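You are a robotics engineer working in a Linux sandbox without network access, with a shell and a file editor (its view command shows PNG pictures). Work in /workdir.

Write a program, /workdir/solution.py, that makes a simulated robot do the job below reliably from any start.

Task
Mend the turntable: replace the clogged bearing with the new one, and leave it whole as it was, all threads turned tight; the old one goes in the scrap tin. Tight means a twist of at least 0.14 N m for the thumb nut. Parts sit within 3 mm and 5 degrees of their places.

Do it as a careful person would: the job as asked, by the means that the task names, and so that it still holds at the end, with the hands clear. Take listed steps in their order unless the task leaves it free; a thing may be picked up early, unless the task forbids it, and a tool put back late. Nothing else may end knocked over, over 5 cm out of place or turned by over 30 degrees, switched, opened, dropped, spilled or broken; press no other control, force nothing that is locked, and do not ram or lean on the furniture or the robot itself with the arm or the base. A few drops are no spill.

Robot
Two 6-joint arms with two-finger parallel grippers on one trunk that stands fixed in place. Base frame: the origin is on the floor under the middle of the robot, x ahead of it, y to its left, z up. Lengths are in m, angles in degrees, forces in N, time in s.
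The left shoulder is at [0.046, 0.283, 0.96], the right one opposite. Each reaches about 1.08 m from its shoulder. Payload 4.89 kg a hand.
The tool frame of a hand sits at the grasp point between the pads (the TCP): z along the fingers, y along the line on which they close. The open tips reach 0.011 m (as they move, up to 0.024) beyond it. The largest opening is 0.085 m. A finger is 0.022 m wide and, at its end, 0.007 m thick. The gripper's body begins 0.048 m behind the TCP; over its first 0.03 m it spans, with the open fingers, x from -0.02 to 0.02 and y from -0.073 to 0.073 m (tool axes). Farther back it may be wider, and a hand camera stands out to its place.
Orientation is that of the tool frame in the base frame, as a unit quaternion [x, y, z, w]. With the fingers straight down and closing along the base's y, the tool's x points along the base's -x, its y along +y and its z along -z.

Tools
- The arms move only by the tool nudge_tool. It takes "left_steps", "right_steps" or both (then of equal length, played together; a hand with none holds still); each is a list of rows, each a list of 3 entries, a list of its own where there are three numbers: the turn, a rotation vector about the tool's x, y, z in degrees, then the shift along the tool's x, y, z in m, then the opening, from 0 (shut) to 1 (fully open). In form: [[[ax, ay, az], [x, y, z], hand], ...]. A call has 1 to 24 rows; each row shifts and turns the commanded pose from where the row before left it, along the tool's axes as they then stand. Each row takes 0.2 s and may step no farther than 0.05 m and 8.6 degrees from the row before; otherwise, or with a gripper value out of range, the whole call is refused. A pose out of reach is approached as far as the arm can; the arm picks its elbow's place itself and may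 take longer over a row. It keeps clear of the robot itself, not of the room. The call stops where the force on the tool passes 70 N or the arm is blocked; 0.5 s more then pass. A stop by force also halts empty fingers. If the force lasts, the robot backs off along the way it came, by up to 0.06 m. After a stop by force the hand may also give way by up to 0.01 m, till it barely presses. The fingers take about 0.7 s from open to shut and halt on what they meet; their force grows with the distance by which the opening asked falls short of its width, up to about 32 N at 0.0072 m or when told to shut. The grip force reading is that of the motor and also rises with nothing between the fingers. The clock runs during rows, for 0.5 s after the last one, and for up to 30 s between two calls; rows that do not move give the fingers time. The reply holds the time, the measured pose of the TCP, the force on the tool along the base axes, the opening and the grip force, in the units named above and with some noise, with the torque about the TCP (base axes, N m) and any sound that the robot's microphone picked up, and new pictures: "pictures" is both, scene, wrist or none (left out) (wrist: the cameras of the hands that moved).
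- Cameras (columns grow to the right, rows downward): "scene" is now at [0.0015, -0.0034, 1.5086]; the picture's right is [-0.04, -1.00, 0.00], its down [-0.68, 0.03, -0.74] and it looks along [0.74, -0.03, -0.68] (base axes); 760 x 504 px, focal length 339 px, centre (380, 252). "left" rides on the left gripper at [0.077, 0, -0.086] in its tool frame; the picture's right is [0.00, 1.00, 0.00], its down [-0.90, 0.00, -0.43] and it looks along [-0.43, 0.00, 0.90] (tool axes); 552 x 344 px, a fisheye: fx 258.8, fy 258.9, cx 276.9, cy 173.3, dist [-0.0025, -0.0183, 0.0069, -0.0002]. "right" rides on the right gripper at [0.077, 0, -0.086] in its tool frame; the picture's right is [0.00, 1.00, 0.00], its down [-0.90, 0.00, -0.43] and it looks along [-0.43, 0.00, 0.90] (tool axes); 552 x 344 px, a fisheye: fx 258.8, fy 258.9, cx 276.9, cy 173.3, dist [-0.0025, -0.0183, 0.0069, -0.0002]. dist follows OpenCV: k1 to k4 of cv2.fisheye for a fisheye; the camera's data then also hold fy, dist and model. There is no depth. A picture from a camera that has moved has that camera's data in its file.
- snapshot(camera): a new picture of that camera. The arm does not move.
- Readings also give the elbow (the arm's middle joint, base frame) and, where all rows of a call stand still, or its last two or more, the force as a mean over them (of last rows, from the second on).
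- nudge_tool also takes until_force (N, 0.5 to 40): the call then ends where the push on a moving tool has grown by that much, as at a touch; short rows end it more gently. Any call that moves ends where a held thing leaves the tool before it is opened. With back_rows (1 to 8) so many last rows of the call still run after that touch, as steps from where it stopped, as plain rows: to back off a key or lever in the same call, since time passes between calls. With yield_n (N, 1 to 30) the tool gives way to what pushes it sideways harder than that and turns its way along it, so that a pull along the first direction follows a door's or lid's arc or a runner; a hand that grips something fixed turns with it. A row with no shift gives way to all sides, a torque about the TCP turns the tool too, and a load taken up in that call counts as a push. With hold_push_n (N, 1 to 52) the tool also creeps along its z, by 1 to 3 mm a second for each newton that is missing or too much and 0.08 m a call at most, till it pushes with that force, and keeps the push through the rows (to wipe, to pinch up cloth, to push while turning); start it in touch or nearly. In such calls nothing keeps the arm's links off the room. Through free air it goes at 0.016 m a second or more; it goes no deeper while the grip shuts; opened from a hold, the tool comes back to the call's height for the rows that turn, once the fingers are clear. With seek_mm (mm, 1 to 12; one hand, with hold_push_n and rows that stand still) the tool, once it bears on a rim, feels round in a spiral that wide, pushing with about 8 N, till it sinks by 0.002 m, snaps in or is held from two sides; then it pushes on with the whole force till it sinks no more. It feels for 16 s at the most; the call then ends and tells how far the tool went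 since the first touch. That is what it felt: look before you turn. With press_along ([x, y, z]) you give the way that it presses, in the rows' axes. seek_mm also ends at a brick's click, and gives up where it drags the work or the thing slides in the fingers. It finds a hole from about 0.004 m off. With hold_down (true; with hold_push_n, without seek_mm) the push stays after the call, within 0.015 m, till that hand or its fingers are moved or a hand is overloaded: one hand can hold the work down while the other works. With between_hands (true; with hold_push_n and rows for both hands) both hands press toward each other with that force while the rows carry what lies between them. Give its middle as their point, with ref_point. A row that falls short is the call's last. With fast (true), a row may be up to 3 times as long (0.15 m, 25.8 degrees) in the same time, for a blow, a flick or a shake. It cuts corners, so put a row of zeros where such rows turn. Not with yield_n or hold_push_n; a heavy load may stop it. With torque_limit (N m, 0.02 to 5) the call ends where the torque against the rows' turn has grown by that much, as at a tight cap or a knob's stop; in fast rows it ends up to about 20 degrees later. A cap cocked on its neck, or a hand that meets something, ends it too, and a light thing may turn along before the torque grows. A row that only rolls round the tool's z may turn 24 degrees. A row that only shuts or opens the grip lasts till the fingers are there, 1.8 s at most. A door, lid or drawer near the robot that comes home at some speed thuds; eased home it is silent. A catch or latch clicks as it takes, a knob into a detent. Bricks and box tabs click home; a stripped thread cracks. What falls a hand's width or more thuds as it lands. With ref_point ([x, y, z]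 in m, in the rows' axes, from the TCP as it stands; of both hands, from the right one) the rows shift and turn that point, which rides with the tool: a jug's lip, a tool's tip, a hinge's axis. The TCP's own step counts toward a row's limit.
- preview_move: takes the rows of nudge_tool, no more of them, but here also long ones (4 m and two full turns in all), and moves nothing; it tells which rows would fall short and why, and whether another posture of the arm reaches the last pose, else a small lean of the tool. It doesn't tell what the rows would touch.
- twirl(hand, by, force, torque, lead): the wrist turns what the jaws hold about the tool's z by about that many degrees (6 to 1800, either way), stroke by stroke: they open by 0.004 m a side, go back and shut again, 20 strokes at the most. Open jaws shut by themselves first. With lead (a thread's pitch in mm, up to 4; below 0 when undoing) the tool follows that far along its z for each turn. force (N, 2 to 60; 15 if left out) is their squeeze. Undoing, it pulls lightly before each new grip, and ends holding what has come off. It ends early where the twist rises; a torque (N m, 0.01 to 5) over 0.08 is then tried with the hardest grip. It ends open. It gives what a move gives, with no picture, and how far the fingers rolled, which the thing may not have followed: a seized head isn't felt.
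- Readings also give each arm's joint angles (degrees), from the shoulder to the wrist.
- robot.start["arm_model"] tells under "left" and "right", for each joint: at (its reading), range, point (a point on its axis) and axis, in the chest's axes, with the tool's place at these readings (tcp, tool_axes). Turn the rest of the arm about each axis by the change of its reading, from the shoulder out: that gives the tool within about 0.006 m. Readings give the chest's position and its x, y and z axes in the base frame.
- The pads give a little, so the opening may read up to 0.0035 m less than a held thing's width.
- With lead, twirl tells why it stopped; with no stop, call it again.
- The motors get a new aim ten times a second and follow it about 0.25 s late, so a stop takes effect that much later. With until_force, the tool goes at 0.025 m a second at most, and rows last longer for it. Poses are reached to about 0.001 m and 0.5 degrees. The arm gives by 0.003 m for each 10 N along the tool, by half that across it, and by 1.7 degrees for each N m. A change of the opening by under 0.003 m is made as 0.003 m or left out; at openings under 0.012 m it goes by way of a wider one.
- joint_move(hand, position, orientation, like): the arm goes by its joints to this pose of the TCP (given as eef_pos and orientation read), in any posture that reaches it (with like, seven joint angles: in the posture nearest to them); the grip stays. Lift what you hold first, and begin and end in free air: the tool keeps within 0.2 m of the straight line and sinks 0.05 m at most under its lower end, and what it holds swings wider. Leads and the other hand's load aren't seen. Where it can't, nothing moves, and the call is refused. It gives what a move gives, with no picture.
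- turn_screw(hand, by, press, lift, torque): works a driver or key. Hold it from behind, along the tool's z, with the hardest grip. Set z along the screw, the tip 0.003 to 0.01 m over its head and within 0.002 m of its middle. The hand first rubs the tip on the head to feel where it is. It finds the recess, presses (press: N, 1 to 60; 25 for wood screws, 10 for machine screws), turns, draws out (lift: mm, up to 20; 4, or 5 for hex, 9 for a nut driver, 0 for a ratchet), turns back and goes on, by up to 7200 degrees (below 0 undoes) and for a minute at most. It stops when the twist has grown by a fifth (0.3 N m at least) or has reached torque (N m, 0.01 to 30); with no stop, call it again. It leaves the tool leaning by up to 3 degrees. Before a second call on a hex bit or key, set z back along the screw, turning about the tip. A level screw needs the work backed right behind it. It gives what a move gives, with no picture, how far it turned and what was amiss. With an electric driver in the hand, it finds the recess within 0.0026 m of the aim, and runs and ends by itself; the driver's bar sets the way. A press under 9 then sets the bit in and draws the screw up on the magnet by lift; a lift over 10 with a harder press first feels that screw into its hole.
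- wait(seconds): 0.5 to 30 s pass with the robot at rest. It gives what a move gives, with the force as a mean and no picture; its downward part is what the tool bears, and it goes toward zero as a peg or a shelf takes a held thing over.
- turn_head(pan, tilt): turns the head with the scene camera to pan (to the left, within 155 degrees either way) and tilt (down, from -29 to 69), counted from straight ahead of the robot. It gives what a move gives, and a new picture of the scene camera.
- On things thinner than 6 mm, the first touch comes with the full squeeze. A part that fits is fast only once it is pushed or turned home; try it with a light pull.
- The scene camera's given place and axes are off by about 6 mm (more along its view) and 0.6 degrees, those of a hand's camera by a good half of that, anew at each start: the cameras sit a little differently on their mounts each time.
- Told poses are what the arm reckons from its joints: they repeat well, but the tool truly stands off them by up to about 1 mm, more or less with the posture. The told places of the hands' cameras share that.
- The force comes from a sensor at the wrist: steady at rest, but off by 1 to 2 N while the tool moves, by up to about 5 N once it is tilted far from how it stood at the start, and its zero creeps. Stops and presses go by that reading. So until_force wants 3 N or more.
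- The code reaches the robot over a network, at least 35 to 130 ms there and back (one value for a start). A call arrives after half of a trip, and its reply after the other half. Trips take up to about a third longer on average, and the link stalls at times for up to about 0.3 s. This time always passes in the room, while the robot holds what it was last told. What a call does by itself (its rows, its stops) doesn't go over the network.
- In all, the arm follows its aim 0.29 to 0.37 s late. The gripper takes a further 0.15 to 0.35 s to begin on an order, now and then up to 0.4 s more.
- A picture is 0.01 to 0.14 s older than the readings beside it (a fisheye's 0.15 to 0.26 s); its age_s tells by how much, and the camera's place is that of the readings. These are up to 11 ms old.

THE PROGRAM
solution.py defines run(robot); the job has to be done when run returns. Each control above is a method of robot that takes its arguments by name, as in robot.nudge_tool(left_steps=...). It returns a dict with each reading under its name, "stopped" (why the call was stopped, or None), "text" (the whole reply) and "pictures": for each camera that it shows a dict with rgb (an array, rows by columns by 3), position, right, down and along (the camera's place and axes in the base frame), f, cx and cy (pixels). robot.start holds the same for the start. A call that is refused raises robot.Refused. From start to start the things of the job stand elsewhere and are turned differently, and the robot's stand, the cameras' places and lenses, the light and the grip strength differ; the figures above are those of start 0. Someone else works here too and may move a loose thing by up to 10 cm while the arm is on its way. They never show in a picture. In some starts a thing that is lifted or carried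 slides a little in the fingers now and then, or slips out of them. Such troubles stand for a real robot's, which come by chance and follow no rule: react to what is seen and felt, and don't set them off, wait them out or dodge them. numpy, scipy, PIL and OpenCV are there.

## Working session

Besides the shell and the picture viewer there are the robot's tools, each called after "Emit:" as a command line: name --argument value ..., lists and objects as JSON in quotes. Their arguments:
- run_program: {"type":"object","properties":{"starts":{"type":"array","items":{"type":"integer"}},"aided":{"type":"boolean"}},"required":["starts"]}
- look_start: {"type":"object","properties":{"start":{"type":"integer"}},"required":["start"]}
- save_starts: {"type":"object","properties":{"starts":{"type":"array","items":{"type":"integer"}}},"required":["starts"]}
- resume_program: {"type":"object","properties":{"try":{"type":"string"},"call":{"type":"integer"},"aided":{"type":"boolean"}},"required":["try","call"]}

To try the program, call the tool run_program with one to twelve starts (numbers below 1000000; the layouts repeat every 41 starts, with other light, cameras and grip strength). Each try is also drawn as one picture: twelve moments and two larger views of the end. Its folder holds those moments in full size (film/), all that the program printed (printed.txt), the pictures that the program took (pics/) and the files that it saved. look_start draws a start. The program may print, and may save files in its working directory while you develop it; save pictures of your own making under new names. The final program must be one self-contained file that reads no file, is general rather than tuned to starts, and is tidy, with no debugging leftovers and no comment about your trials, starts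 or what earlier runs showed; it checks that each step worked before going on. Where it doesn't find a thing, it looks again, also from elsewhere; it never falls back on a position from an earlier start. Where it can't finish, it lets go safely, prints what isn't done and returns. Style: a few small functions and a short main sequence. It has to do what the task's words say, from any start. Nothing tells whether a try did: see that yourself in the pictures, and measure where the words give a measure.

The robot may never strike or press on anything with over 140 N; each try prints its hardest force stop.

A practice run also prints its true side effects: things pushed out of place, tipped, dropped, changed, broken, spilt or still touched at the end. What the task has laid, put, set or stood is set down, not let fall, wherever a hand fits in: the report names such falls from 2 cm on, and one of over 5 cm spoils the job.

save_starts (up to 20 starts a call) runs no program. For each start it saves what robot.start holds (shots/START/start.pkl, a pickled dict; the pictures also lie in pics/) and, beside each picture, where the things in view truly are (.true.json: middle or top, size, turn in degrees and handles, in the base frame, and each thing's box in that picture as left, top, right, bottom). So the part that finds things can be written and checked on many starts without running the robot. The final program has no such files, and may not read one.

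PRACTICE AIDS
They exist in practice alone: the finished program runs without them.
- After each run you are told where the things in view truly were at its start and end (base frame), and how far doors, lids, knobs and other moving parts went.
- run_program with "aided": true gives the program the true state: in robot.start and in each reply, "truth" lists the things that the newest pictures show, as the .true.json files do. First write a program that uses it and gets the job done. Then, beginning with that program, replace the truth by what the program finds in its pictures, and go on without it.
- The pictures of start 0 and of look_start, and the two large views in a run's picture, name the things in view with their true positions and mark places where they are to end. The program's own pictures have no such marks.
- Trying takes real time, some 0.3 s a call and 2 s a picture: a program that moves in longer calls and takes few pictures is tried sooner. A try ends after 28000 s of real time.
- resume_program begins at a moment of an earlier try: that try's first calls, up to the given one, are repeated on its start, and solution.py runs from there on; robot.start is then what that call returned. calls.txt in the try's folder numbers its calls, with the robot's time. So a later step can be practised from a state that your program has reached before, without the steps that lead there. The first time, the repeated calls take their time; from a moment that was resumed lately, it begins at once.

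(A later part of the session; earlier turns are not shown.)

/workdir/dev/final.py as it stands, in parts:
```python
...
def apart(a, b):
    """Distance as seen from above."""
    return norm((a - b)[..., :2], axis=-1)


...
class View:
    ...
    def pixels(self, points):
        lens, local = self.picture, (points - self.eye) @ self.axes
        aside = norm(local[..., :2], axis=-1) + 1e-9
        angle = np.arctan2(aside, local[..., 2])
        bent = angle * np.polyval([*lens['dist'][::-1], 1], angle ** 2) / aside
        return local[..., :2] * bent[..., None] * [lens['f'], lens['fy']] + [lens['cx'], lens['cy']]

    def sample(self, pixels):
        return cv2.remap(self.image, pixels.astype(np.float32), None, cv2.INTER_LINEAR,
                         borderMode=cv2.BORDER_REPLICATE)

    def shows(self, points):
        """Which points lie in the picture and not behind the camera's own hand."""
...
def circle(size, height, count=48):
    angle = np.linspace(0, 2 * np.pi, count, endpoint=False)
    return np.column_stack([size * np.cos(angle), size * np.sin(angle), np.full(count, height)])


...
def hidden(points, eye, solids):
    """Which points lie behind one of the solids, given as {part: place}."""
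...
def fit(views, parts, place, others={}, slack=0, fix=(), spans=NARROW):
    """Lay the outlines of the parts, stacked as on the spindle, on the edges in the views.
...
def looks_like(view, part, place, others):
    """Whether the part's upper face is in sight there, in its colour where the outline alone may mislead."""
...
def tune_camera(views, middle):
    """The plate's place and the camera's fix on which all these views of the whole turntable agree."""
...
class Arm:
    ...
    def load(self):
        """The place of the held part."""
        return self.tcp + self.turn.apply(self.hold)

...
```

View /workdir/runs/035_start316/film.png

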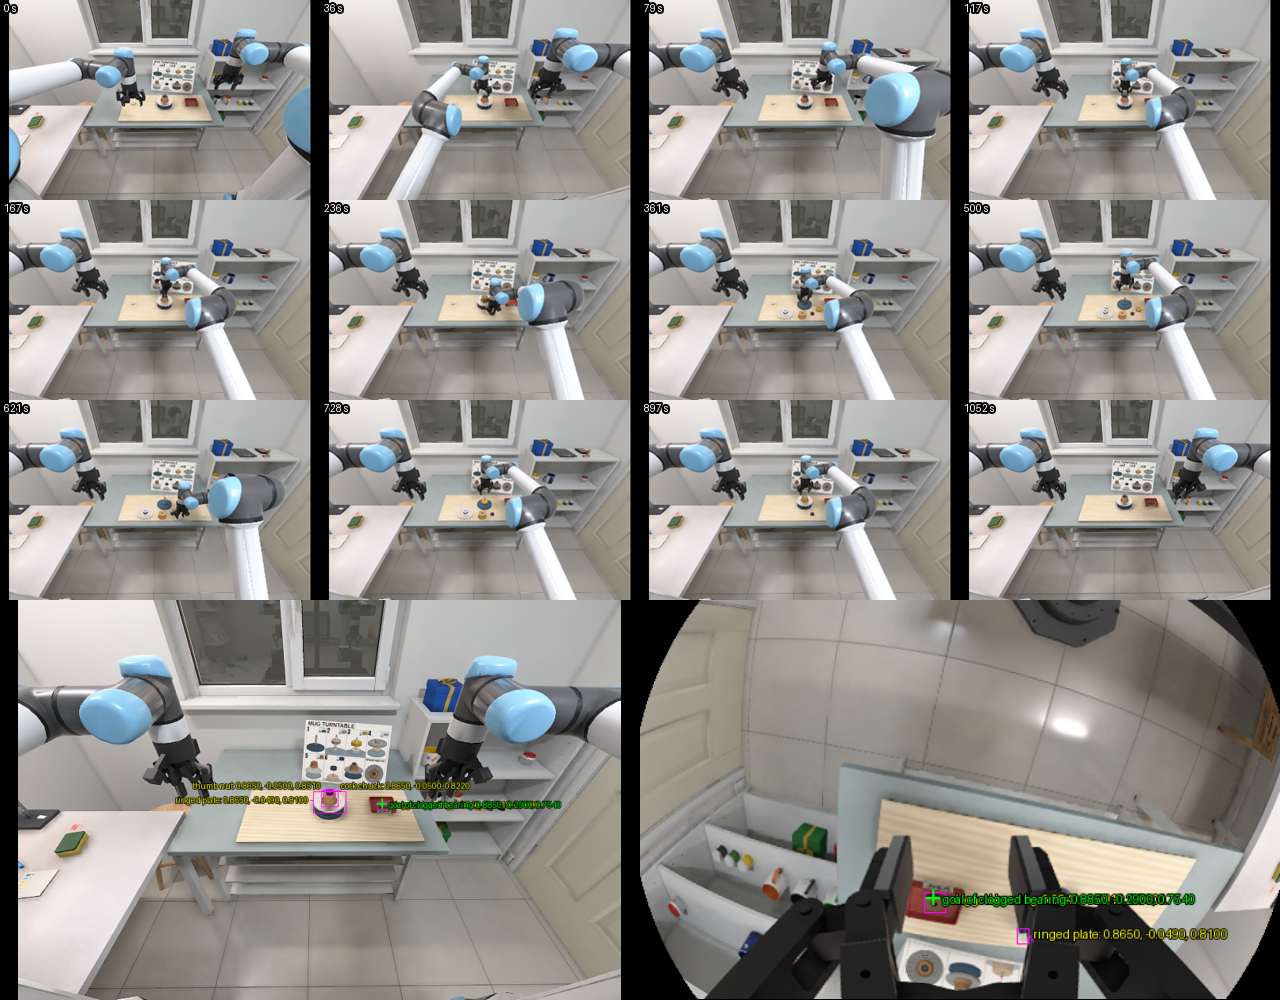

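View /workdir/runs/035_start231/film.png

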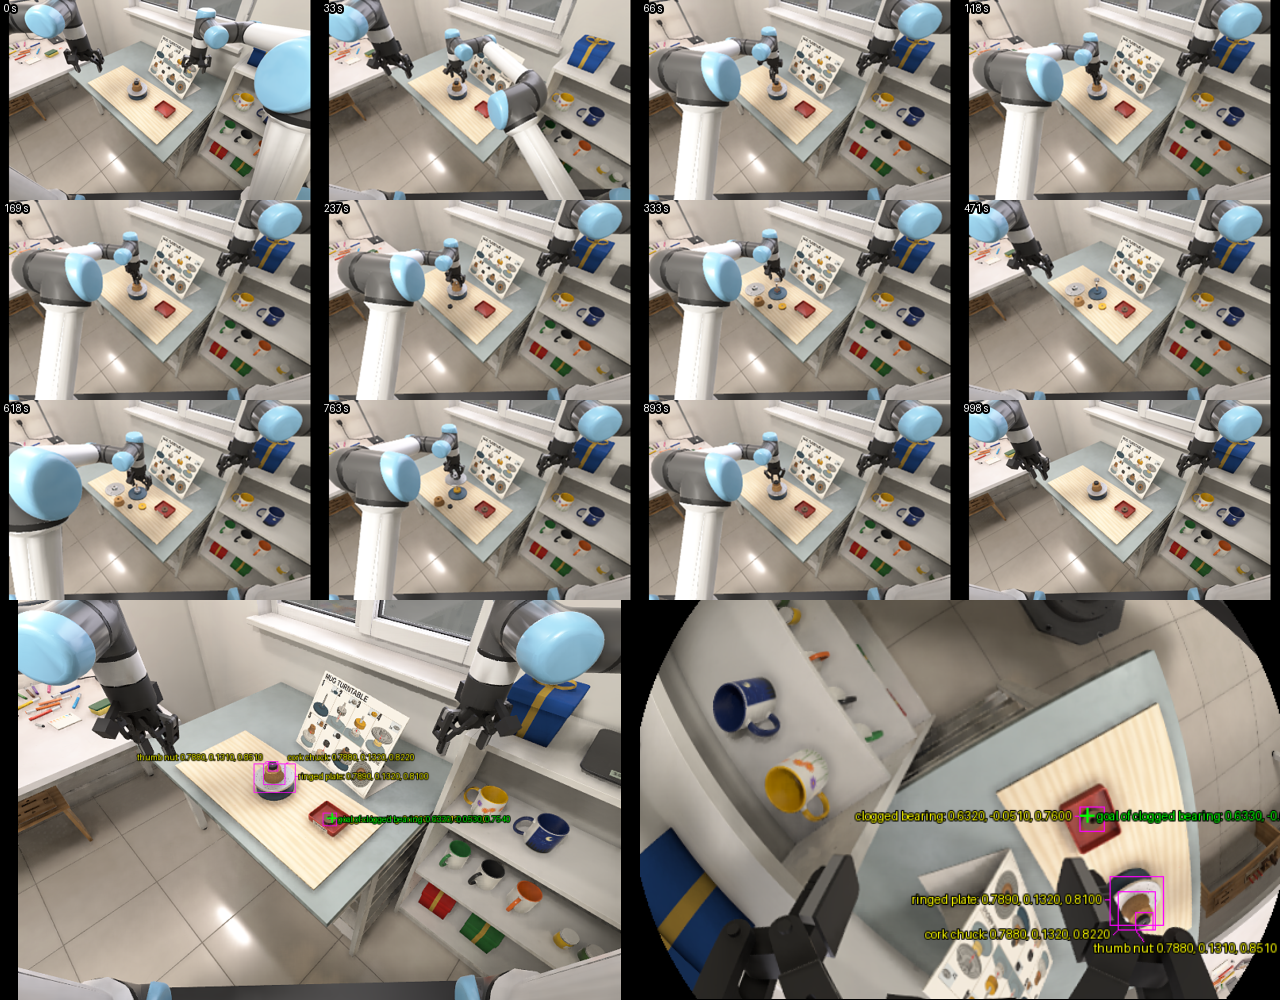

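```bash
cd /workdir; ls runs/035_start316 runs/035_start316/film; ls runs/035_start316/pics | wc -l; tail -25 runs/035_start316/calls.txt | cut -c1-260
```

```text
runs/035_start316:
calls.txt
film
film.png
pics
printed.txt
solution.py

runs/035_start316/film:
00_0s.png
01_36s.png
02_79s.png
03_117s.png
04_167s.png
05_236s.png
06_361s.png
07_500s.png
08_621s.png
09_728s.png
10_897s.png
11_1052s.png
208
604 1014.8 s nudge_tool
605 1018.2 s nudge_tool
606 1019.8 s nudge_tool
607 1023.2 s nudge_tool
608 1024.4 s nudge_tool
609 1026.7 s nudge_tool
610 1028.2 s nudge_tool
611 1029.6 s nudge_tool
612 1030.6 s nudge_tool
613 1031.6 s nudge_tool
614 1032.8 s nudge_tool
615 1034.8 s nudge_tool
616 1035.8 s nudge_tool
617 1036.8 s nudge_tool
618 1037.8 s nudge_tool
619 1038.8 s nudge_tool
620 1039.8 s nudge_tool
621 1040.8 s nudge_tool
622 1042.2 s nudge_tool
623 1043.6 s nudge_tool
624 1045.0 s nudge_tool
625 1046.2 s nudge_tool
626 1047.2 s nudge_tool
627 1047.3 s snapshot
628 1051.5 s nudge_tool
```

```bash
cd /workdir && ls runs/035_start231/pics | grep png | tr '\n' ' '; echo; grep snapshot runs/035_start231/calls.txt | awk '{printf "%d:%s@%s ", NR, $1,$2}'; echo; cat dev/t27.py | head -40
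```

```text
000_left.png 000_right.png 000_scene.png 007_left.png 014_right.png 018_right.png 023_right.png 027_right.png 030_right.png 034_right.png 037_right.png 046_left.png 050_left.png 055_left.png 059_left.png 062_left.png 066_left.png 069_left.png 075_left.png 080_left.png 086_left.png 089_left.png 164_left.png 177_left.png 180_left.png 187_left.png 200_left.png 204_left.png 208_left.png 219_left.png 225_left.png 228_left.png 234_left.png 245_left.png 251_left.png 254_left.png 260_left.png 275_right.png 278_right.png 284_right.png 293_left.png 297_left.png 304_right.png 307_right.png 313_right.png 319_right.png 329_right.png 334_left.png 339_left.png 342_left.png 348_left.png 361_left.png 364_left.png 371_left.png 376_left.png 385_left.png 396_left.png 401_left.png 404_left.png 409_left.png 413_left.png 418_left.png 421_left.png 425_left.png 429_left.png 435_left.png 438_left.png 452_left.png 457_left.png 460_left.png 469_left.png 473_left.png 477_left.png 483_left.png 486_left.png 492_left.png 497_left.png 509_left.png 514_left.png 517_left.png 523_left.png 529_left.png 536_left.png 541_left.png 544_left.png 550_left.png 556_left.png 564_left.png 569_left.png 572_left.png 578_left.png 585_left.png 593_left.png 599_left.png 605_left.png 685_left.png 
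1:6@8.8 2:11@18.1 3:15@22.1 4:19@25.5 5:22@28.7 6:25@31.3 7:28@34.6 8:31@37.2 9:37@50.2 10:41@54.2 11:45@57.5 12:48@60.7 13:51@63.3 14:54@66.5 15:57@69.1 16:62@77.7 17:66@80.9 18:71@86.4 19:74@90.8 20:135@204.2 21:146@226.3 22:149@230.7 23:155@237.6 24:167@261.5 25:170@266.2 26:174@270.7 27:184@293.0 28:189@298.8 29:192@303.1 30:198@310.1 31:208@331.6 32:213@336.8 33:216@340.9 34:222@347.7 35:235@380.7 36:238@385.1 37:244@391.9 38:252@410.1 39:256@414.3 40:262@428.1 41:265@432.2 42:271@439.1 43:276@449.6 44:286@467.4 45:290@474.9 46:295@483.9 47:298@488.3 48:304@495.1 49:316@522.0 50:319@526.2 51:325@533.0 52:330@543.9 53:339@554.4 54:349@569.3 55:354@576.8 56:357@581.1 57:361@586.6 58:365@590.8 59:370@600.5 60:373@604.8 61:377@610.3 62:381@614.9 63:386@624.9 64:389@629.0 65:402@650.7 66:407@658.3 67:410@662.6 68:419@675.7 69:423@680.1 70:427@684.8 71:432@694.6 72:435@698.7 73:441@705.6 74:446@716.6 75:457@733.3 76:462@740.4 77:465@744.8 78:471@751.6 79:476@762.8 80:483@775.1 81:488@782.5 82:491@786.7 83:497@793.5 84:502@804.3 85:510@816.1 86:515@823.8 87:518@828.1 88:524@834.7 89:530@847.7 90:538@857.0 91:544@863.3 92:550@869.5 93:627@994.7 
import sys,json,glob; sys.path.insert(0,'dev'); from t9 import *
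from PIL import Image
CAM=np.column_stack([[0,1,0],[-0.903,0,-0.43],[-0.43,0,0.903]])
def pic(f,fix,w=85):
    d=json.load(open(f.replace('.png','.json'))); d['rgb']=np.array(Image.open(f).convert('RGB'))
    R=Rotation.from_matrix(np.column_stack([d[k] for k in('right','down','along')])@CAM.T)
    return F.View(d,fix,np.array(d['position'])*1e3-R.apply([77,0,-86]),R,w)
if __name__=='__main__':
    L=load('029_29'); e=[x for x in L if x['tag']=='search dust cover'][0]; j=fulljob('029_29',e); print({k.name:v for k,v in j.places.items()})
    ims=[]
    for n in (216,221,225,230,234,238):
        v=pic(f'runs/028_start29/pics/{n}_right.png',e['fix'],51 if n==216 else 85); print(n,v.tcp,j.scan(v,F.COVER) if v.tcp[2]>1000 else '')
        if n==216:
            o={k:x for k,x in j.places.items() if k is not F.COVER}
            print(j.spot_close(v,F.COVER,j.seat(F.COVER),3,slack=2),F.fit([v],[F.COVER],j.seat(F.COVER),o)[:2],F.fit([v],[F.COVER],j.seat(F.COVER),o,2,spans=F.WIDE[1:])[:2])
        ims.append(v.picture['rgb'][::-1,::-1,::-1])
    cv2.imwrite('/tmp/a.png',np.vstack([np.hstack(ims[:3]),np.hstack(ims[3:])]))
```

```bash
cd /workdir && python - <<'E'
import cv2,numpy as np
ns=[385,396,401,404,409,413,418,421,425,429,435,438,452,457,460,469,473,477,483,486]
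ims=[]
for n in ns:
    im=cv2.imread(f'runs/035_start231/pics/{n}_left.png')[::-1,::-1].copy()
    cv2.putText(im,str(n),(10,25),0,0.8,(0,0,255),2); ims.append(cv2.resize(im,None,fx=.85,fy=.85,interpolation=cv2.INTER_AREA))
cv2.imwrite('/tmp/a.png',np.vstack([np.hstack(ims[i:i+4]) for i in range(0,20,4)]))
E
```

```text
(no output)
```

View /tmp/a.png

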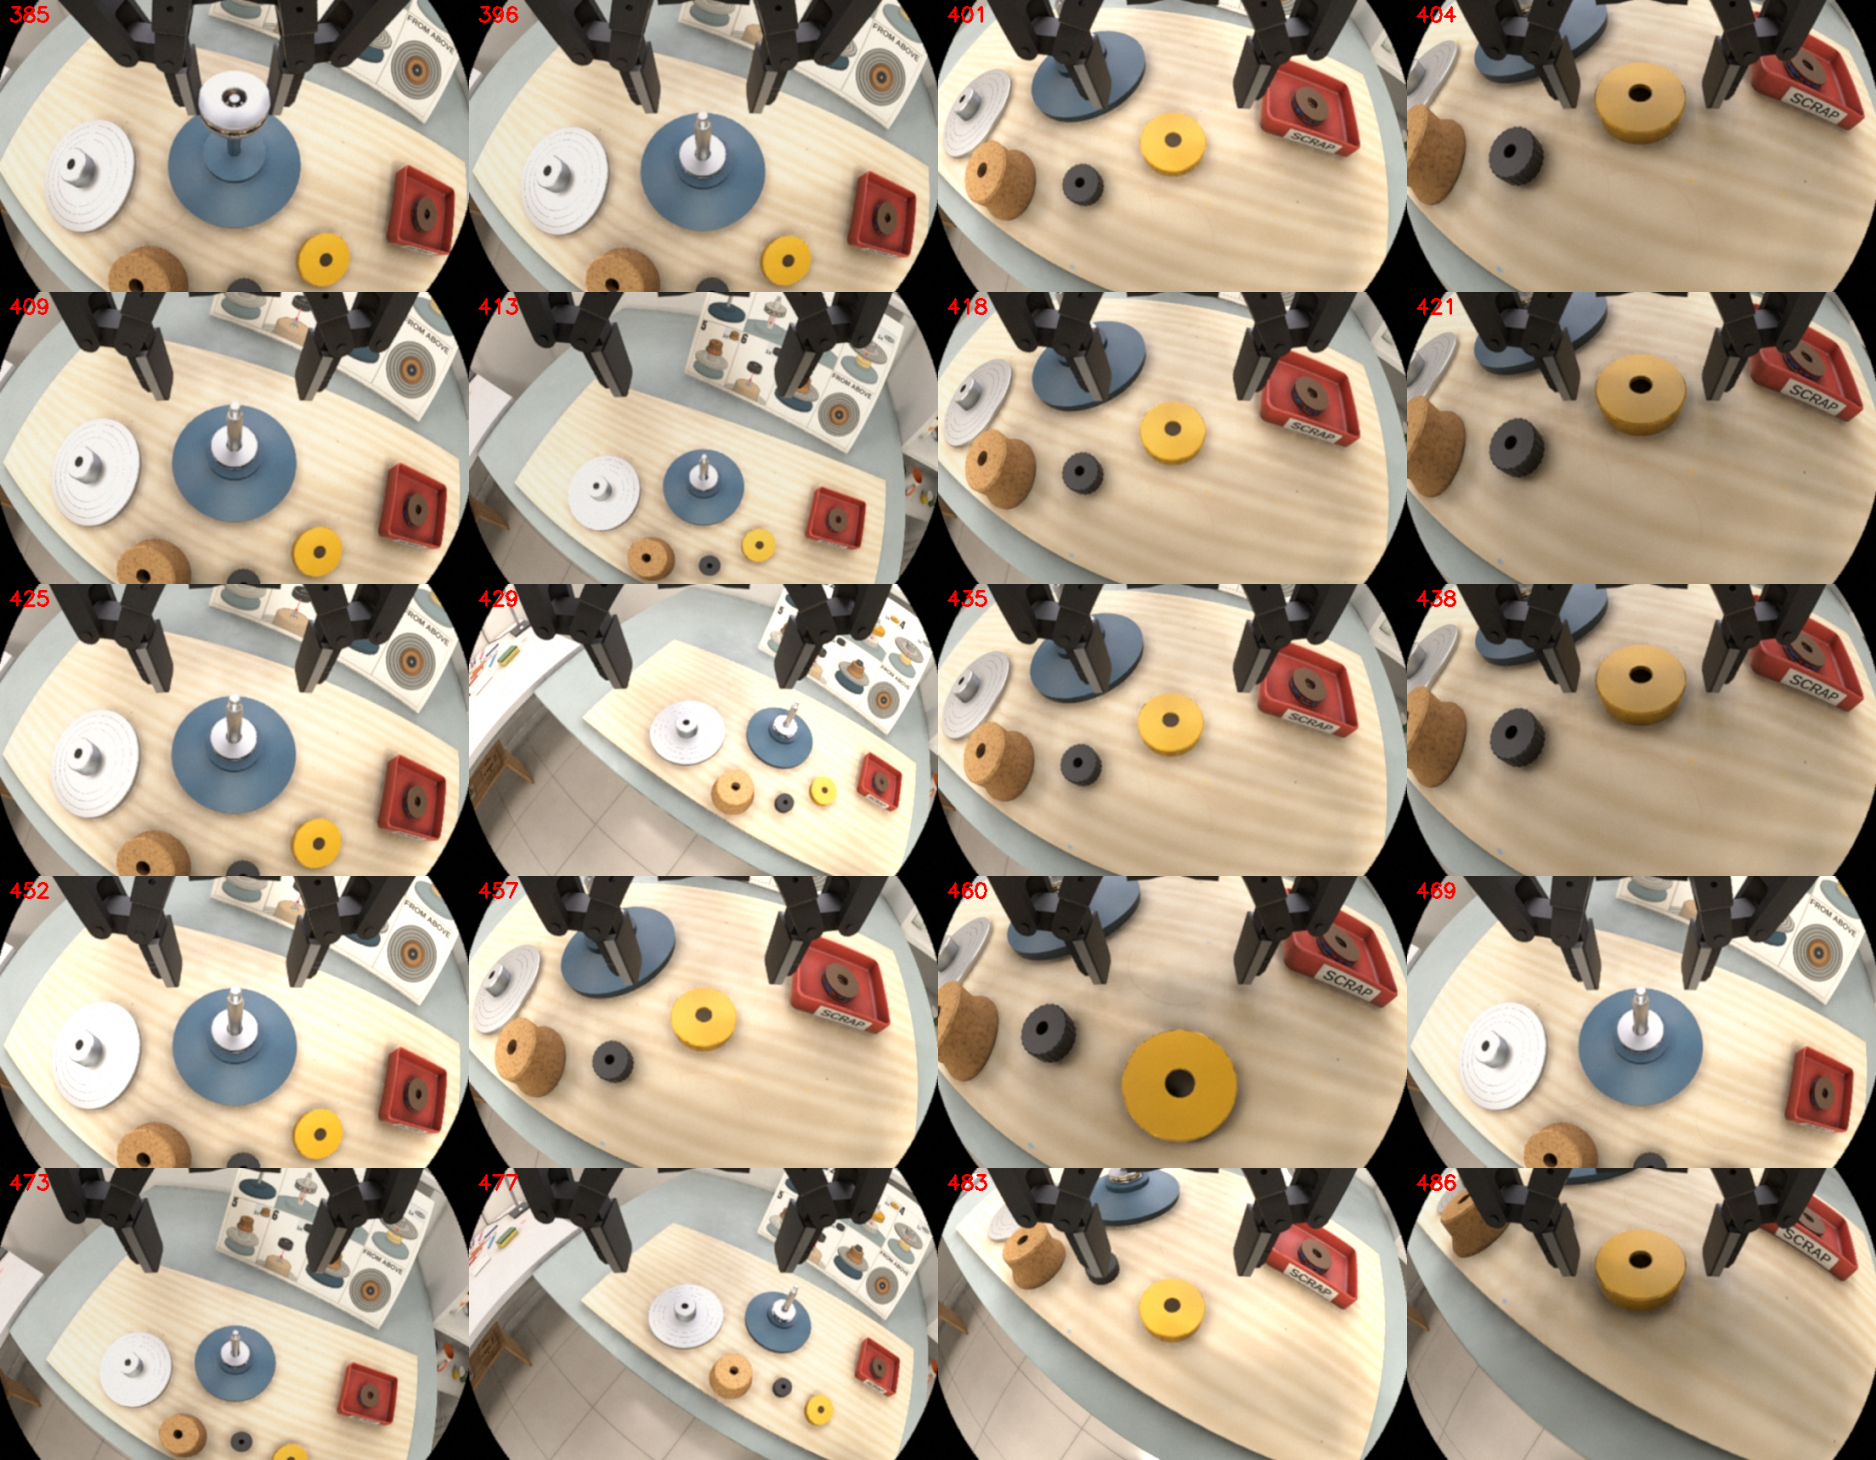

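```bash
cd /workdir && cat dev/t9.py | head -60; cat dev/hook.py
```

```text
# offline: scan on overview pictures, and replay of close spot calls
import sys,re,time,glob; sys.path.insert(0,'dev'); from bench import *
from multiprocessing import Pool
def fulljob(r,e,b={}):
    L=load(r); j=F.Job.__new__(F.Job); j.places={NAME[k]:v for k,v in e['places'].items()}; j.cover_clings=False; j.tin=None
    j.arms=[]
    for y in (420,-420):
        a=F.Arm.__new__(F.Arm); a.shoulder=np.array([60,y,960.]); j.arms.append(a)
    if r not in b: b[r]=F.see_board(mk(L[0]),j.foot)
    j.board,j.margins=b[r]; return j
def _scan(j,v,p):
    keep=dict(j.places); j.places.pop(p,None); j.main=None; j.overviews=lambda a:[v]; q=j.places[p] if j.search(p) else None; j.places=keep; return q
F.Job.scan=_scan
def work(r):
    L=load(r); out=[]; n=0; T=0
    for i,e in enumerate(L):
        if not(e['p'][2]>1.0 and 'foot' in e['places'] and i>12): continue
        n+=1
        if n>4: break
        j=fulljob(r,e); v=mk(e); t=tp(e,F.PLATE); j.cover_clings=t is not None and 760<t[2]<766
        for p in (F.OLD,F.NEW,F.COVER,F.PLATE,F.CHUCK,F.NUT):
            if tp(e,p) is not None: j.places[p]=tp(e,p)
        if j.cover_clings: j.places.pop(F.COVER,None)
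        for p in (F.OLD,F.NEW,F.COVER,F.PLATE,F.CHUCK,F.NUT):
            keep=dict(j.places); j.places.pop(p,None); t0=time.time(); q=j.scan(v,p); T=max(T,time.time()-t0); j.places=keep; t=tp(e,p)
            if (q is None)!=(t is None) or (q is not None and np.linalg.norm(q-t)>6): out.append(f'\n   scan {i} {e["side"]} {p.name} {q} {t}')
    return f'{r} n={n} T={T:.1f}'+''.join(out)
if __name__=='__main__':
    runs=sys.argv[1:] or [d.split('/')[1].replace('start','') for d in sorted(glob.glob('runs/01[34]_*'))]
    with Pool(2) as P:
        for x in P.imap(work,runs): print(x,flush=True)


# ---- DEV HOOK
import sys as _sys, pickle as _pk, traceback as _tb
np.set_printoptions(suppress=True, precision=1, linewidth=200)
_S = dict(log=[], depth=0, t=0, truth={}, tag='')
def _true(part):
    t = _S['truth'].get(getattr(part, 'name', '').replace('foot', 'turntable foot'))
    return None if t is None else np.array([*t['centre'][:2], t['foot_top_z'][0]]) * 1e3
def _out(*a): print('%6.1f' % _S['t'], ' ' * _S['depth'], *a, file=_S['f'])
class _Robot:
    def __init__(s, r): s.r = r; s.start = r.start; s.Refused = r.Refused
    def nudge_tool(s, **k):
        r = s.r.nudge_tool(**k); _S['t'] = r['clock']; _S['last'] = r
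        extra = [l for l in r['text'].split('\n') if 'heard' in l]
        side = 'left' if 'left_steps' in k else 'right'
        if (r['stopped'] and 'by as much' not in r['stopped']) or extra: _out('STOP', str(r['stopped'])[11:75], extra, np.array(r[side + '_eef_pos']) * 1e3, 'F', r[side + '_ft_force'], 'T', r[side + '_torque'], 'w', r[side + '_gripper_width'])
        return r
    def snapshot(s, **k):
        r = s.r.snapshot(**k); _S['truth'] = {t['name']: t for t in r.get('truth', [])}; return r
def _fmt(a): return a.name if isinstance(a, Part) else a.side if isinstance(a, Arm) else 'view' if isinstance(a, View) else a
def _wrap(cls, name, after=None):
    f = getattr(cls, name)
    def g(self, *a, **k):
        if after is None: _out(name, *map(_fmt, a)); _S['tag'] = name + ' ' + ' '.join(x.name for x in a if isinstance(x, Part))
        _S['depth'] += 1
        try: r = f(self, *a, **k)
        except Trouble as e:
            if not getattr(e, 'told', 0): _out('TROUBLE', e); e.told = 1
            raise
        finally: _S['depth'] -= 1
        if after: after(self, r, *a, **k)
        return r
    setattr(cls, name, g)
def _err(p, part):
    t = _true(part); return ('truth ?',) if t is None else ('true', t, _S['truth'].get(part.name, {}).get('tilt')) if p is None else ('err', p - t, _S['truth'].get(part.name, {}).get('tilt'))
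def _look(a, v):
    _S['log'].append(dict(tag=_S['tag'], side=a.side, pic=v.picture, p=a.tcp / 1e3, q=a.turn.as_quat(), w=a.width / 1e3, truth=_S['truth'], fix=a.fix, t=_S['t'], places={k.name: x for k, x in _S['job'].places.items()}))
for _n in ('survey', 'search', 'park', 'pick', 'mount', 'scrap', 'put_down', 'make_safe', 'screw_on', 'unscrew', 'tighten', 'inspect'): _wrap(Job, _n)
_wrap(Arm, 'look', _look)
_wrap(Job, 'spot', lambda j, r, v, part, m, h, *a, **k: _out('spot', len(_S['log']) - 1, part.name, h, r, *_err(r, part)))
_wrap(Job, 'calibrate', lambda j, r, a: _out('cal', a.side, a.fix, j.foot, *_err(j.foot, FOOT)))
_wrap(Job, 'inspect', lambda j, r: _out('foot', j.foot, *_err(j.foot, FOOT)))
_wrap(Job, 'lower', lambda j, r, a, p, *x, **k: _out('lowered %.1f' % r, 'off', (a.load - p)[:2]))
_wrap(Job, 'tighten', lambda j, r, a: _out('twist', a.twist))
_wrap(Arm, 'seen_hold', lambda a, r: _out('hold', len(_S['log']) - 1, a.hold, 'seen', r, *_err(a.load, a.held)))
_wrap(Arm, 'grip', lambda a, r, part, p: part is NUT and _S['tag'].startswith(('unscrew', 'screw')) or _out('grip', a.hold, 'w', a.width))
_wrap(Arm, 'settle', lambda a, r, t: _out('settled', (a.tcp - t)[:2]))
_init = Job.__init__
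def _init2(s, r): _init(s, r); _S['job'] = s
Job.__init__ = _init2
_run = run
def run(robot):
    _S['f'] = open('out.txt', 'w', buffering=1)
    try: _run(_Robot(robot))
    except Exception: print(_tb.format_exc()[-700:])
    finally:
        _out('END'); _pk.dump(_S['log'], open('log.pkl', 'wb'))
```

```bash
cd /workdir && cat > dev/t35.py <<'E'
import sys; sys.path.insert(0,'dev'); from t27 import *
d='runs/035_start231/pics/'
vs=[pic(d+f'{n:03d}_left.png',np.zeros(6),85) for n in (46,50,55,59,62,66,69)]
pl,fix=F.tune_camera(vs,np.array([788,131,795.])); print(pl,fix)
for n in (401,404,418,421,435,438,457,483,486):
    v=pic(d+f'{n}_left.png',fix,74)
    mid=np.r_[v.tcp[:2],pl[2]-45]
    p,s,_=F.fit([v],[F.COVER],mid,spans=F.WIDE)
    def col(pts):
        r,g,b=np.median(v.sample(v.pixels(pts)[None])[0],axis=0); return np.round([g/r,(g-b)/r,r],2)
    side=F.circle(26,6); side=side[(side[:,:2]@(v.eye-p)[:2])/26>30]
    print(n,np.round(p,1),round(s,2),round(np.linalg.norm(p-v.tcp)),col(p+F.circle(.72*25.7,12)),len(side),col(p+side),F.looks_like(v,F.COVER,p,{}))
E
python dev/t35.py
```

```text
[787.73 130.44 793.61] [ 0.08 -3.72 -1.59 -0.37  0.02  0.09]
401 [663.3  91.1 748.6] 0.99 80 [  0.81   0.42 254.4 ] 18 [  0.73   0.39 167.72] True
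404 [663.3  90.4 748.6] 0.8 25 [  0.79   0.3  200.07] 18 [  0.72   0.43 107.05] False
418 [663.1  90.9 748.6] 0.96 80 [  0.79   0.41 245.44] 18 [  0.73   0.4  153.82] True
421 [663.2  90.7 748.6] 0.78 25 [  0.79   0.29 190.24] 19 [  0.71   0.42 105.07] False
435 [662.9  91.  748.6] 0.93 80 [  0.8    0.41 250.82] 18 [  0.71   0.38 159.78] True
438 [663.3  90.8 748.6] 0.76 25 [  0.8    0.29 196.5 ] 19 [  0.72   0.45 106.27] False
457 [664.3  89.7 748.6] 0.96 80 [  0.85   0.44 254.56] 19 [  0.74   0.39 169.28] True
483 [607.4 117.2 748.6] 0.92 80 [  0.83   0.47 254.52] 18 [  0.73   0.4  164.13] True
486 [607.7 117.6 748.6] 0.79 25 [  0.77   0.35 211.88] 19 [ 0.71  0.44 95.97] True
```

```bash
cd /workdir && cat dev/bench.py | head -30; ls runs/*/log.pkl | wc -l; cat > dev/t36.py <<'E'
import sys,glob,pickle; sys.path.insert(0,'dev'); from t9 import *
def work(f):
    r=f.split('/')[1].replace('start',''); out=[]
    try: L=load(r)
    except Exception as ex: return out
    for i,e in enumerate(L):
        if 'places' not in e or 'foot' not in e['places'] or 'fix' not in e: continue
        foot=e['places']['foot']
        if foot[2]<10: return out
        c=tp(e,F.COVER); pl=tp(e,F.PLATE)
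        v=mk(e)
        def col(pts):
            pts=pts[v.shows(pts)&~F.hidden(pts,v.eye,{F.FOOT:foot})] if len(pts) else pts
            if len(pts)<5: return [np.nan]*3+[len(pts)]
            r,g,b=np.median(v.sample(v.pixels(pts)[None])[0],axis=0).clip(1,255); return [g/r,(g-b)/r,r,len(pts)]
        def rec(kind,p):
            side=F.circle(26,6); side=side[(side[:,:2]@(v.eye-p)[:2])/26>30]
            out.append((r,i,e['tag'],kind,np.linalg.norm(p-v.tcp),np.linalg.norm(p-v.eye),*col(p+F.circle(.72*25.7,12)),*col(p+side)))
        if c is not None and not(pl is not None and F.apart(pl,c)<60): rec('cover',c)
        for q in (F.OLD,F.NEW):
            t=tp(e,q)
            if t is not None and not(c is not None and F.apart(c,t)<30) and not(pl is not None and F.apart(pl,t)<60): rec(q.name,t+F.UP*2)
    return out
if __name__=='__main__':
    with Pool(2) as P: R=sum(P.map(work,sorted(glob.glob('runs/*/log.pkl'))),[])
    pickle.dump(R,open('/tmp/cov.pkl','wb')); print(len(R),len({r[0] for r in R}))
E
time python dev/t36.py
```

```text
import sys,re; sys.path.insert(0,'dev'); from crop import *
np.set_printoptions(suppress=True, precision=2, linewidth=200)
NAME={p.name:p for p in PARTS.values()}
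def cases(runs):
    for r in runs:
        L=load(r); off={}
        for l in open(f'runs/{r.replace("_","_start")}/out.txt'):
            m=re.search(r'cal (\w+) .* err \[(.*)\]',l)
            if m: off[m[1]]=np.array(m[2].split(),float)
            m=re.search(r'(spot|hold) (\d+) (\w+ \w+)? ?(\d+)?',l)
            if not m: continue
            e=L[int(m[2])]
            if m[1]=='spot': yield r,int(m[2]),e,NAME[m[3]],int(m[4]),off[e['side']]
def job(e):
    j=F.Job.__new__(F.Job); j.places={NAME[k]:v for k,v in e['places'].items()}; j.is_open=lambda p,part: True; return j
if __name__=='__main__':
    rng=np.random.default_rng(0); R={}
    for a in sys.argv[1:]:
        if '=' in a: exec('F.'+a)
    for r,i,e,p,half,off in cases([a for a in sys.argv[1:] if '=' not in a]):
        t=tp(e,p)
        if t is None or half>60 or np.hypot(*(t[:2]-e['p'][:2]*1e3))>25: continue
        t=t+off; t[2]=750+off[2]+min([0,4,13,p.seat],key=lambda z:abs(750+off[2]+z-t[2])); v=mk(e); j=job(e); others={k:x for k,x in j.places.items() if k is not p}
        g=F.round_spots(v,p,t+np.r_[rng.uniform(-4,4,2),0],15)[:4]
        fits=[F.fit([v],[p],x,others) for x in g]; q,sc,_=max(fits,key=lambda f:f[1])
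        wrong=max([f[1] for f in fits if F.apart(f[0],q)>1.5]+[0])
        d=(Rotation.from_quat(e['q']).inv().apply(q-t))
        k=(p.name,'spindle' if t[2]>775 else 'board','near' if np.linalg.norm(v.eye-t)<150 else 'far')
        R.setdefault(k,[]).append((*d[:2],sc,wrong))
        if F.apart(q,t)>1.5 or sc<0.62 or not F.looks_like(v,p,q,others): print('  BAD',r,i,p.name,q-t,round(sc,2))
143
Still running in the background as job /tmp/bash_jobs.1000/3743877c5b3b (pid 6135).
```

```bash
cd /workdir; ps aux | grep t36 | head; free -m; head -20 dev/crop.py
```

```text
agent     6478  0.0  0.0   4320  2640 ?        S    02:56   0:00 grep t36
               total        used        free      shared  buff/cache   available
Mem:            3984        2623        1444          13          80        1361
Swap:              0           0           0
import sys,pickle,cv2,numpy as np; sys.path.insert(0,'dev'); import final as F
from scipy.spatial.transform import Rotation
def mk(e): return F.View(e['pic'],e['fix'],e['p']*1e3,Rotation.from_quat(e['q']),e['w']*1e3)
PARTS={k:getattr(F,k) for k in('OLD','NEW','COVER','PLATE','CHUCK','NUT','FOOT')}
def tp(e,p):
    t=e['truth'].get(p.name.replace('foot','turntable foot')); return None if t is None else np.array([*t['centre'][:2],t['foot_top_z'][0]])*1e3
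_c={}
def load(r):
    if r not in _c: _c[r]=pickle.load(open(f'runs/{r.replace("_","_start")}/log.pkl','rb'))
    return _c[r]
if __name__=='__main__':
    ims=[]
    for a in sys.argv[1:]:
        r,i,n=a.split(':'); e=load(r)[int(i)]; v=mk(e); p=PARTS[n]; c=tp(e,p)
        c=e['places'][p.name] if c is None else c
        u=v.pixels(c+[0,0,p.face[1]]); h=int(1.8*F.radius(p)*259/np.linalg.norm(v.eye-c))
        im=cv2.getRectSubPix(e['pic']['rgb'],(2*h,2*h),tuple(map(float,u)))[::-1,::-1,::-1]
        im=cv2.resize(im,(300,300),interpolation=cv2.INTER_CUBIC); cv2.putText(im,a,(3,14),0,0.5,(255,0,255),1); ims.append(im)
    k=min(5,len(ims))
    while len(ims)%k: ims.append(ims[0]*0)
```

```bash
cd /workdir && kill -- -$(cat /tmp/bash_jobs.1000/3743877c5b3b/pid); sleep 1; sed -i 's/    if r not in _c: _c\[r\]=pickle/    if r not in _c and len(_c)>3: _c.clear()\n    if r not in _c: _c[r]=pickle/' dev/crop.py && time timeout 500 python dev/t36.py && cat > dev/t37.py <<'E'
import pickle,numpy as np
np.set_printoptions(suppress=True,precision=2,linewidth=200)
R=pickle.load(open('/tmp/cov.pkl','rb'))
for kind in ('cover','clogged bearing','new bearing'):
  for lo,hi in ((0,50),(50,95),(95,150),(150,560)):
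    A=np.array([r[4:] for r in R if r[3]==kind and lo<=r[4]<hi and r[5]<560 and r[9]>=24])
    if not len(A): continue
    q=[0,0.5,5,50,95,99.5,100]
    print(kind,lo,hi,len(A),'top',np.nanpercentile(A[:,3],q),'side',np.nanpercentile(A[:,7],q), 'sideR',np.nanpercentile(A[:,8],[0,1,50]))
E
python dev/t37.py
```

```text
9954 119
cover 0 50 98 top [0.33 0.34 0.4  0.53 0.59 0.61 0.62] side [0.38 0.38 0.4  0.47 0.53 0.55 0.55] sideR [ 94.72  97.21 165.86]
cover 50 95 51 top [0.44 0.44 0.44 0.54 0.59 0.62 0.62] side [0.32 0.32 0.35 0.41 0.48 0.51 0.51] sideR [125.24 126.42 168.46]
cover 95 150 52 top [0.32 0.36 0.46 0.55 0.6  0.65 0.65] side [0.28 0.29 0.34 0.41 0.48 0.49 0.49] sideR [110.99 116.84 165.55]
cover 150 560 114 top [0.24 0.24 0.36 0.49 0.57 0.61 0.61] side [0.24 0.24 0.28 0.46 0.53 0.58 0.58] sideR [ 92.89  96.39 161.97]
clogged bearing 0 50 404 top [-0.04  0.1   0.14  0.19  0.22  0.24  0.24] side [-0.52 -0.47 -0.38 -0.17  0.18  0.19  0.22] sideR [27.72 33.28 59.85]
clogged bearing 50 95 153 top [0.1  0.11 0.13 0.18 0.21 0.23 0.23] side [-0.44 -0.41 -0.34 -0.21  0.16  0.18  0.18] sideR [50.72 51.62 68.63]
clogged bearing 95 150 285 top [0.07 0.1  0.13 0.17 0.2  0.22 0.22] side [-0.46 -0.42 -0.35 -0.2   0.07  0.09  0.16] sideR [47.74 51.21 74.36]
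clogged bearing 150 560 929 top [0.03 0.07 0.11 0.16 0.2  0.22 0.22] side [-0.35 -0.29 -0.23  0.06  0.1   0.14  0.16] sideR [36.02 42.74 75.75]
new bearing 0 50 473 top [-0.09 -0.08 -0.05  0.03  0.09  0.12  0.13] side [-0.36 -0.3  -0.22  0.14  0.18  0.2   0.21] sideR [ 56.93  65.3  145.13]
new bearing 50 95 190 top [-0.06 -0.05 -0.03  0.03  0.1   0.12  0.12] side [-0.05 -0.05  0.03  0.14  0.17  0.19  0.2 ] sideR [124.44 131.58 196.73]
new bearing 95 150 142 top [-0.06 -0.05 -0.03  0.03  0.08  0.09  0.1 ] side [-0.43 -0.42 -0.36 -0.22  0.14  0.17  0.18] sideR [44.86 49.57 68.19]
new bearing 150 560 2699 top [-0.07 -0.04 -0.    0.05  0.12  0.17  0.18] side [-0.31 -0.21  0.02  0.14  0.18  0.2   0.21] sideR [ 35.35  54.   179.66]
real	0m10.945s
user	0m14.275s
sys	0m2.547s
```

```bash
cd /workdir && python - <<'E'
import cv2,numpy as np,glob,pickle
R=pickle.load(open('/tmp/cov.pkl','rb'))
for r in R:
    if r[3]=='cover' and r[9]>=24 and r[5]<560 and r[7]<0.37: print(r[:3],np.round(r[4:],2))
fs=sorted(glob.glob('runs/035_start316/pics/*.png'))
print([f.split('/')[-1][:5] for f in fs])
ims=[]
for f in fs[42:72]:
    im=cv2.imread(f)[::-1,::-1].copy()
    cv2.putText(im,f.split('/')[-1][:5],(10,25),0,0.8,(0,0,255),2); ims.append(cv2.resize(im,None,fx=.65,fy=.65,interpolation=cv2.INTER_AREA))
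cv2.imwrite('/tmp/a.png',np.vstack([np.hstack(ims[i:i+5]) for i in range(0,30,5)]))
E
```

```text
('023_101', 33, 'pick clogged bearing') [2.2426e+02 2.8394e+02 1.0000e+00 2.4000e-01 2.5485e+02 4.8000e+01
 7.6000e-01 4.3000e-01 2.1794e+02 2.2000e+01]
('023_101', 34, 'put_down ') [2.1997e+02 2.7938e+02 1.0000e+00 2.4000e-01 2.5480e+02 4.8000e+01
 7.5000e-01 3.9000e-01 2.2320e+02 2.2000e+01]
('023_94', 34, 'pick clogged bearing') [4.6774e+02 5.3622e+02 8.5000e-01 3.2000e-01 2.5054e+02 4.8000e+01
 8.3000e-01 2.6000e-01 2.5073e+02 2.3000e+01]
('023_94', 35, 'put_down ') [4.6464e+02 5.3377e+02 8.8000e-01 3.0000e-01 2.5376e+02 2.6000e+01
 8.6000e-01 2.7000e-01 2.5298e+02 1.4000e+01]
('027_126', 29, 'inspect ') [192.36 235.74   0.95   0.36 254.75  48.     0.81   0.29 173.38  19.  ]
('027_126', 44, 'pick new bearing') [195.52 239.7    0.96   0.36 254.78  48.     0.82   0.27 180.17  19.  ]
('027_126', 45, 'inspect ') [1.9282e+02 2.3622e+02 9.2000e-01 3.5000e-01 2.5482e+02 4.8000e+01
 8.1000e-01 2.4000e-01 1.6589e+02 1.8000e+01]
('027_136', 29, 'inspect ') [192.3  241.7    0.96   0.36 254.5   48.     0.77   0.32 132.14  18.  ]
('027_136', 39, 'pick new bearing') [196.06 246.18   0.99   0.37 254.46  48.     0.75   0.29 140.25  18.  ]
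('027_136', 40, 'inspect ') [192.75 242.02   0.91   0.34 254.63  48.     0.76   0.28 126.26  18.  ]
('032_108', 47, 'pick new bearing') [120.44 232.42   0.93   0.32 251.96  48.     0.7    0.43 122.46  21.  ]
('032_108', 53, 'pick dust cover') [ 25.4  133.08   0.83   0.36 224.54  48.     0.75   0.42  94.72  17.  ]
('032_108', 54, 'pick dust cover') [ 25.5  133.14   0.81   0.33 224.03  48.     0.76   0.42  97.29  17.  ]
('032_70', 57, 'pick dust cover') [ 24.81 137.93   0.74   0.35 192.68  48.     0.71   0.42 116.05  18.  ]
['000_l', '000_r', '000_s', '007_l', '012_l', '017_l', '021_l', '025_l', '028_l', '032_l', '035_l', '044_r', '048_r', '053_r', '057_r', '060_r', '064_r', '067_r', '074_r', '079_r', '083_r', '088_r', '094_r', '098_r', '178_r', '190_r', '194_r', '197_r', '211_r', '214_r', '217_r', '229_r', '234_r', '237_r', '244_r', '255_r', '260_r', '263_r', '270_r', '275_r', '286_r', '289_r', '296_l', '299_l', '305_l', '314_r', '318_r', '323_r', '327_r', '333_l', '337_l', '343_l', '352_r', '356_r', '360_r', '366_l', '370_l', '376_l', '390_r', '393_r', '399_r', '406_r', '410_r', '415_r', '418_r', '425_r', '432_r', '436_r', '441_r', '445_r', '448_r', '453_r', '463_r', '469_r', '472_r', '478_r', '483_r', '494_r', '499_r', '502_r', '508_r', '514_r', '519_r', '524_r', '527_r', '533_r', '540_r', '545_r', '549_r', '554_r', '557_r', '560_r', '565_r', '572_r', '577_r', '580_r', '586_r', '591_r', '599_r', '604_r', '607_r', '611_r', '617_r', '686_r']
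```

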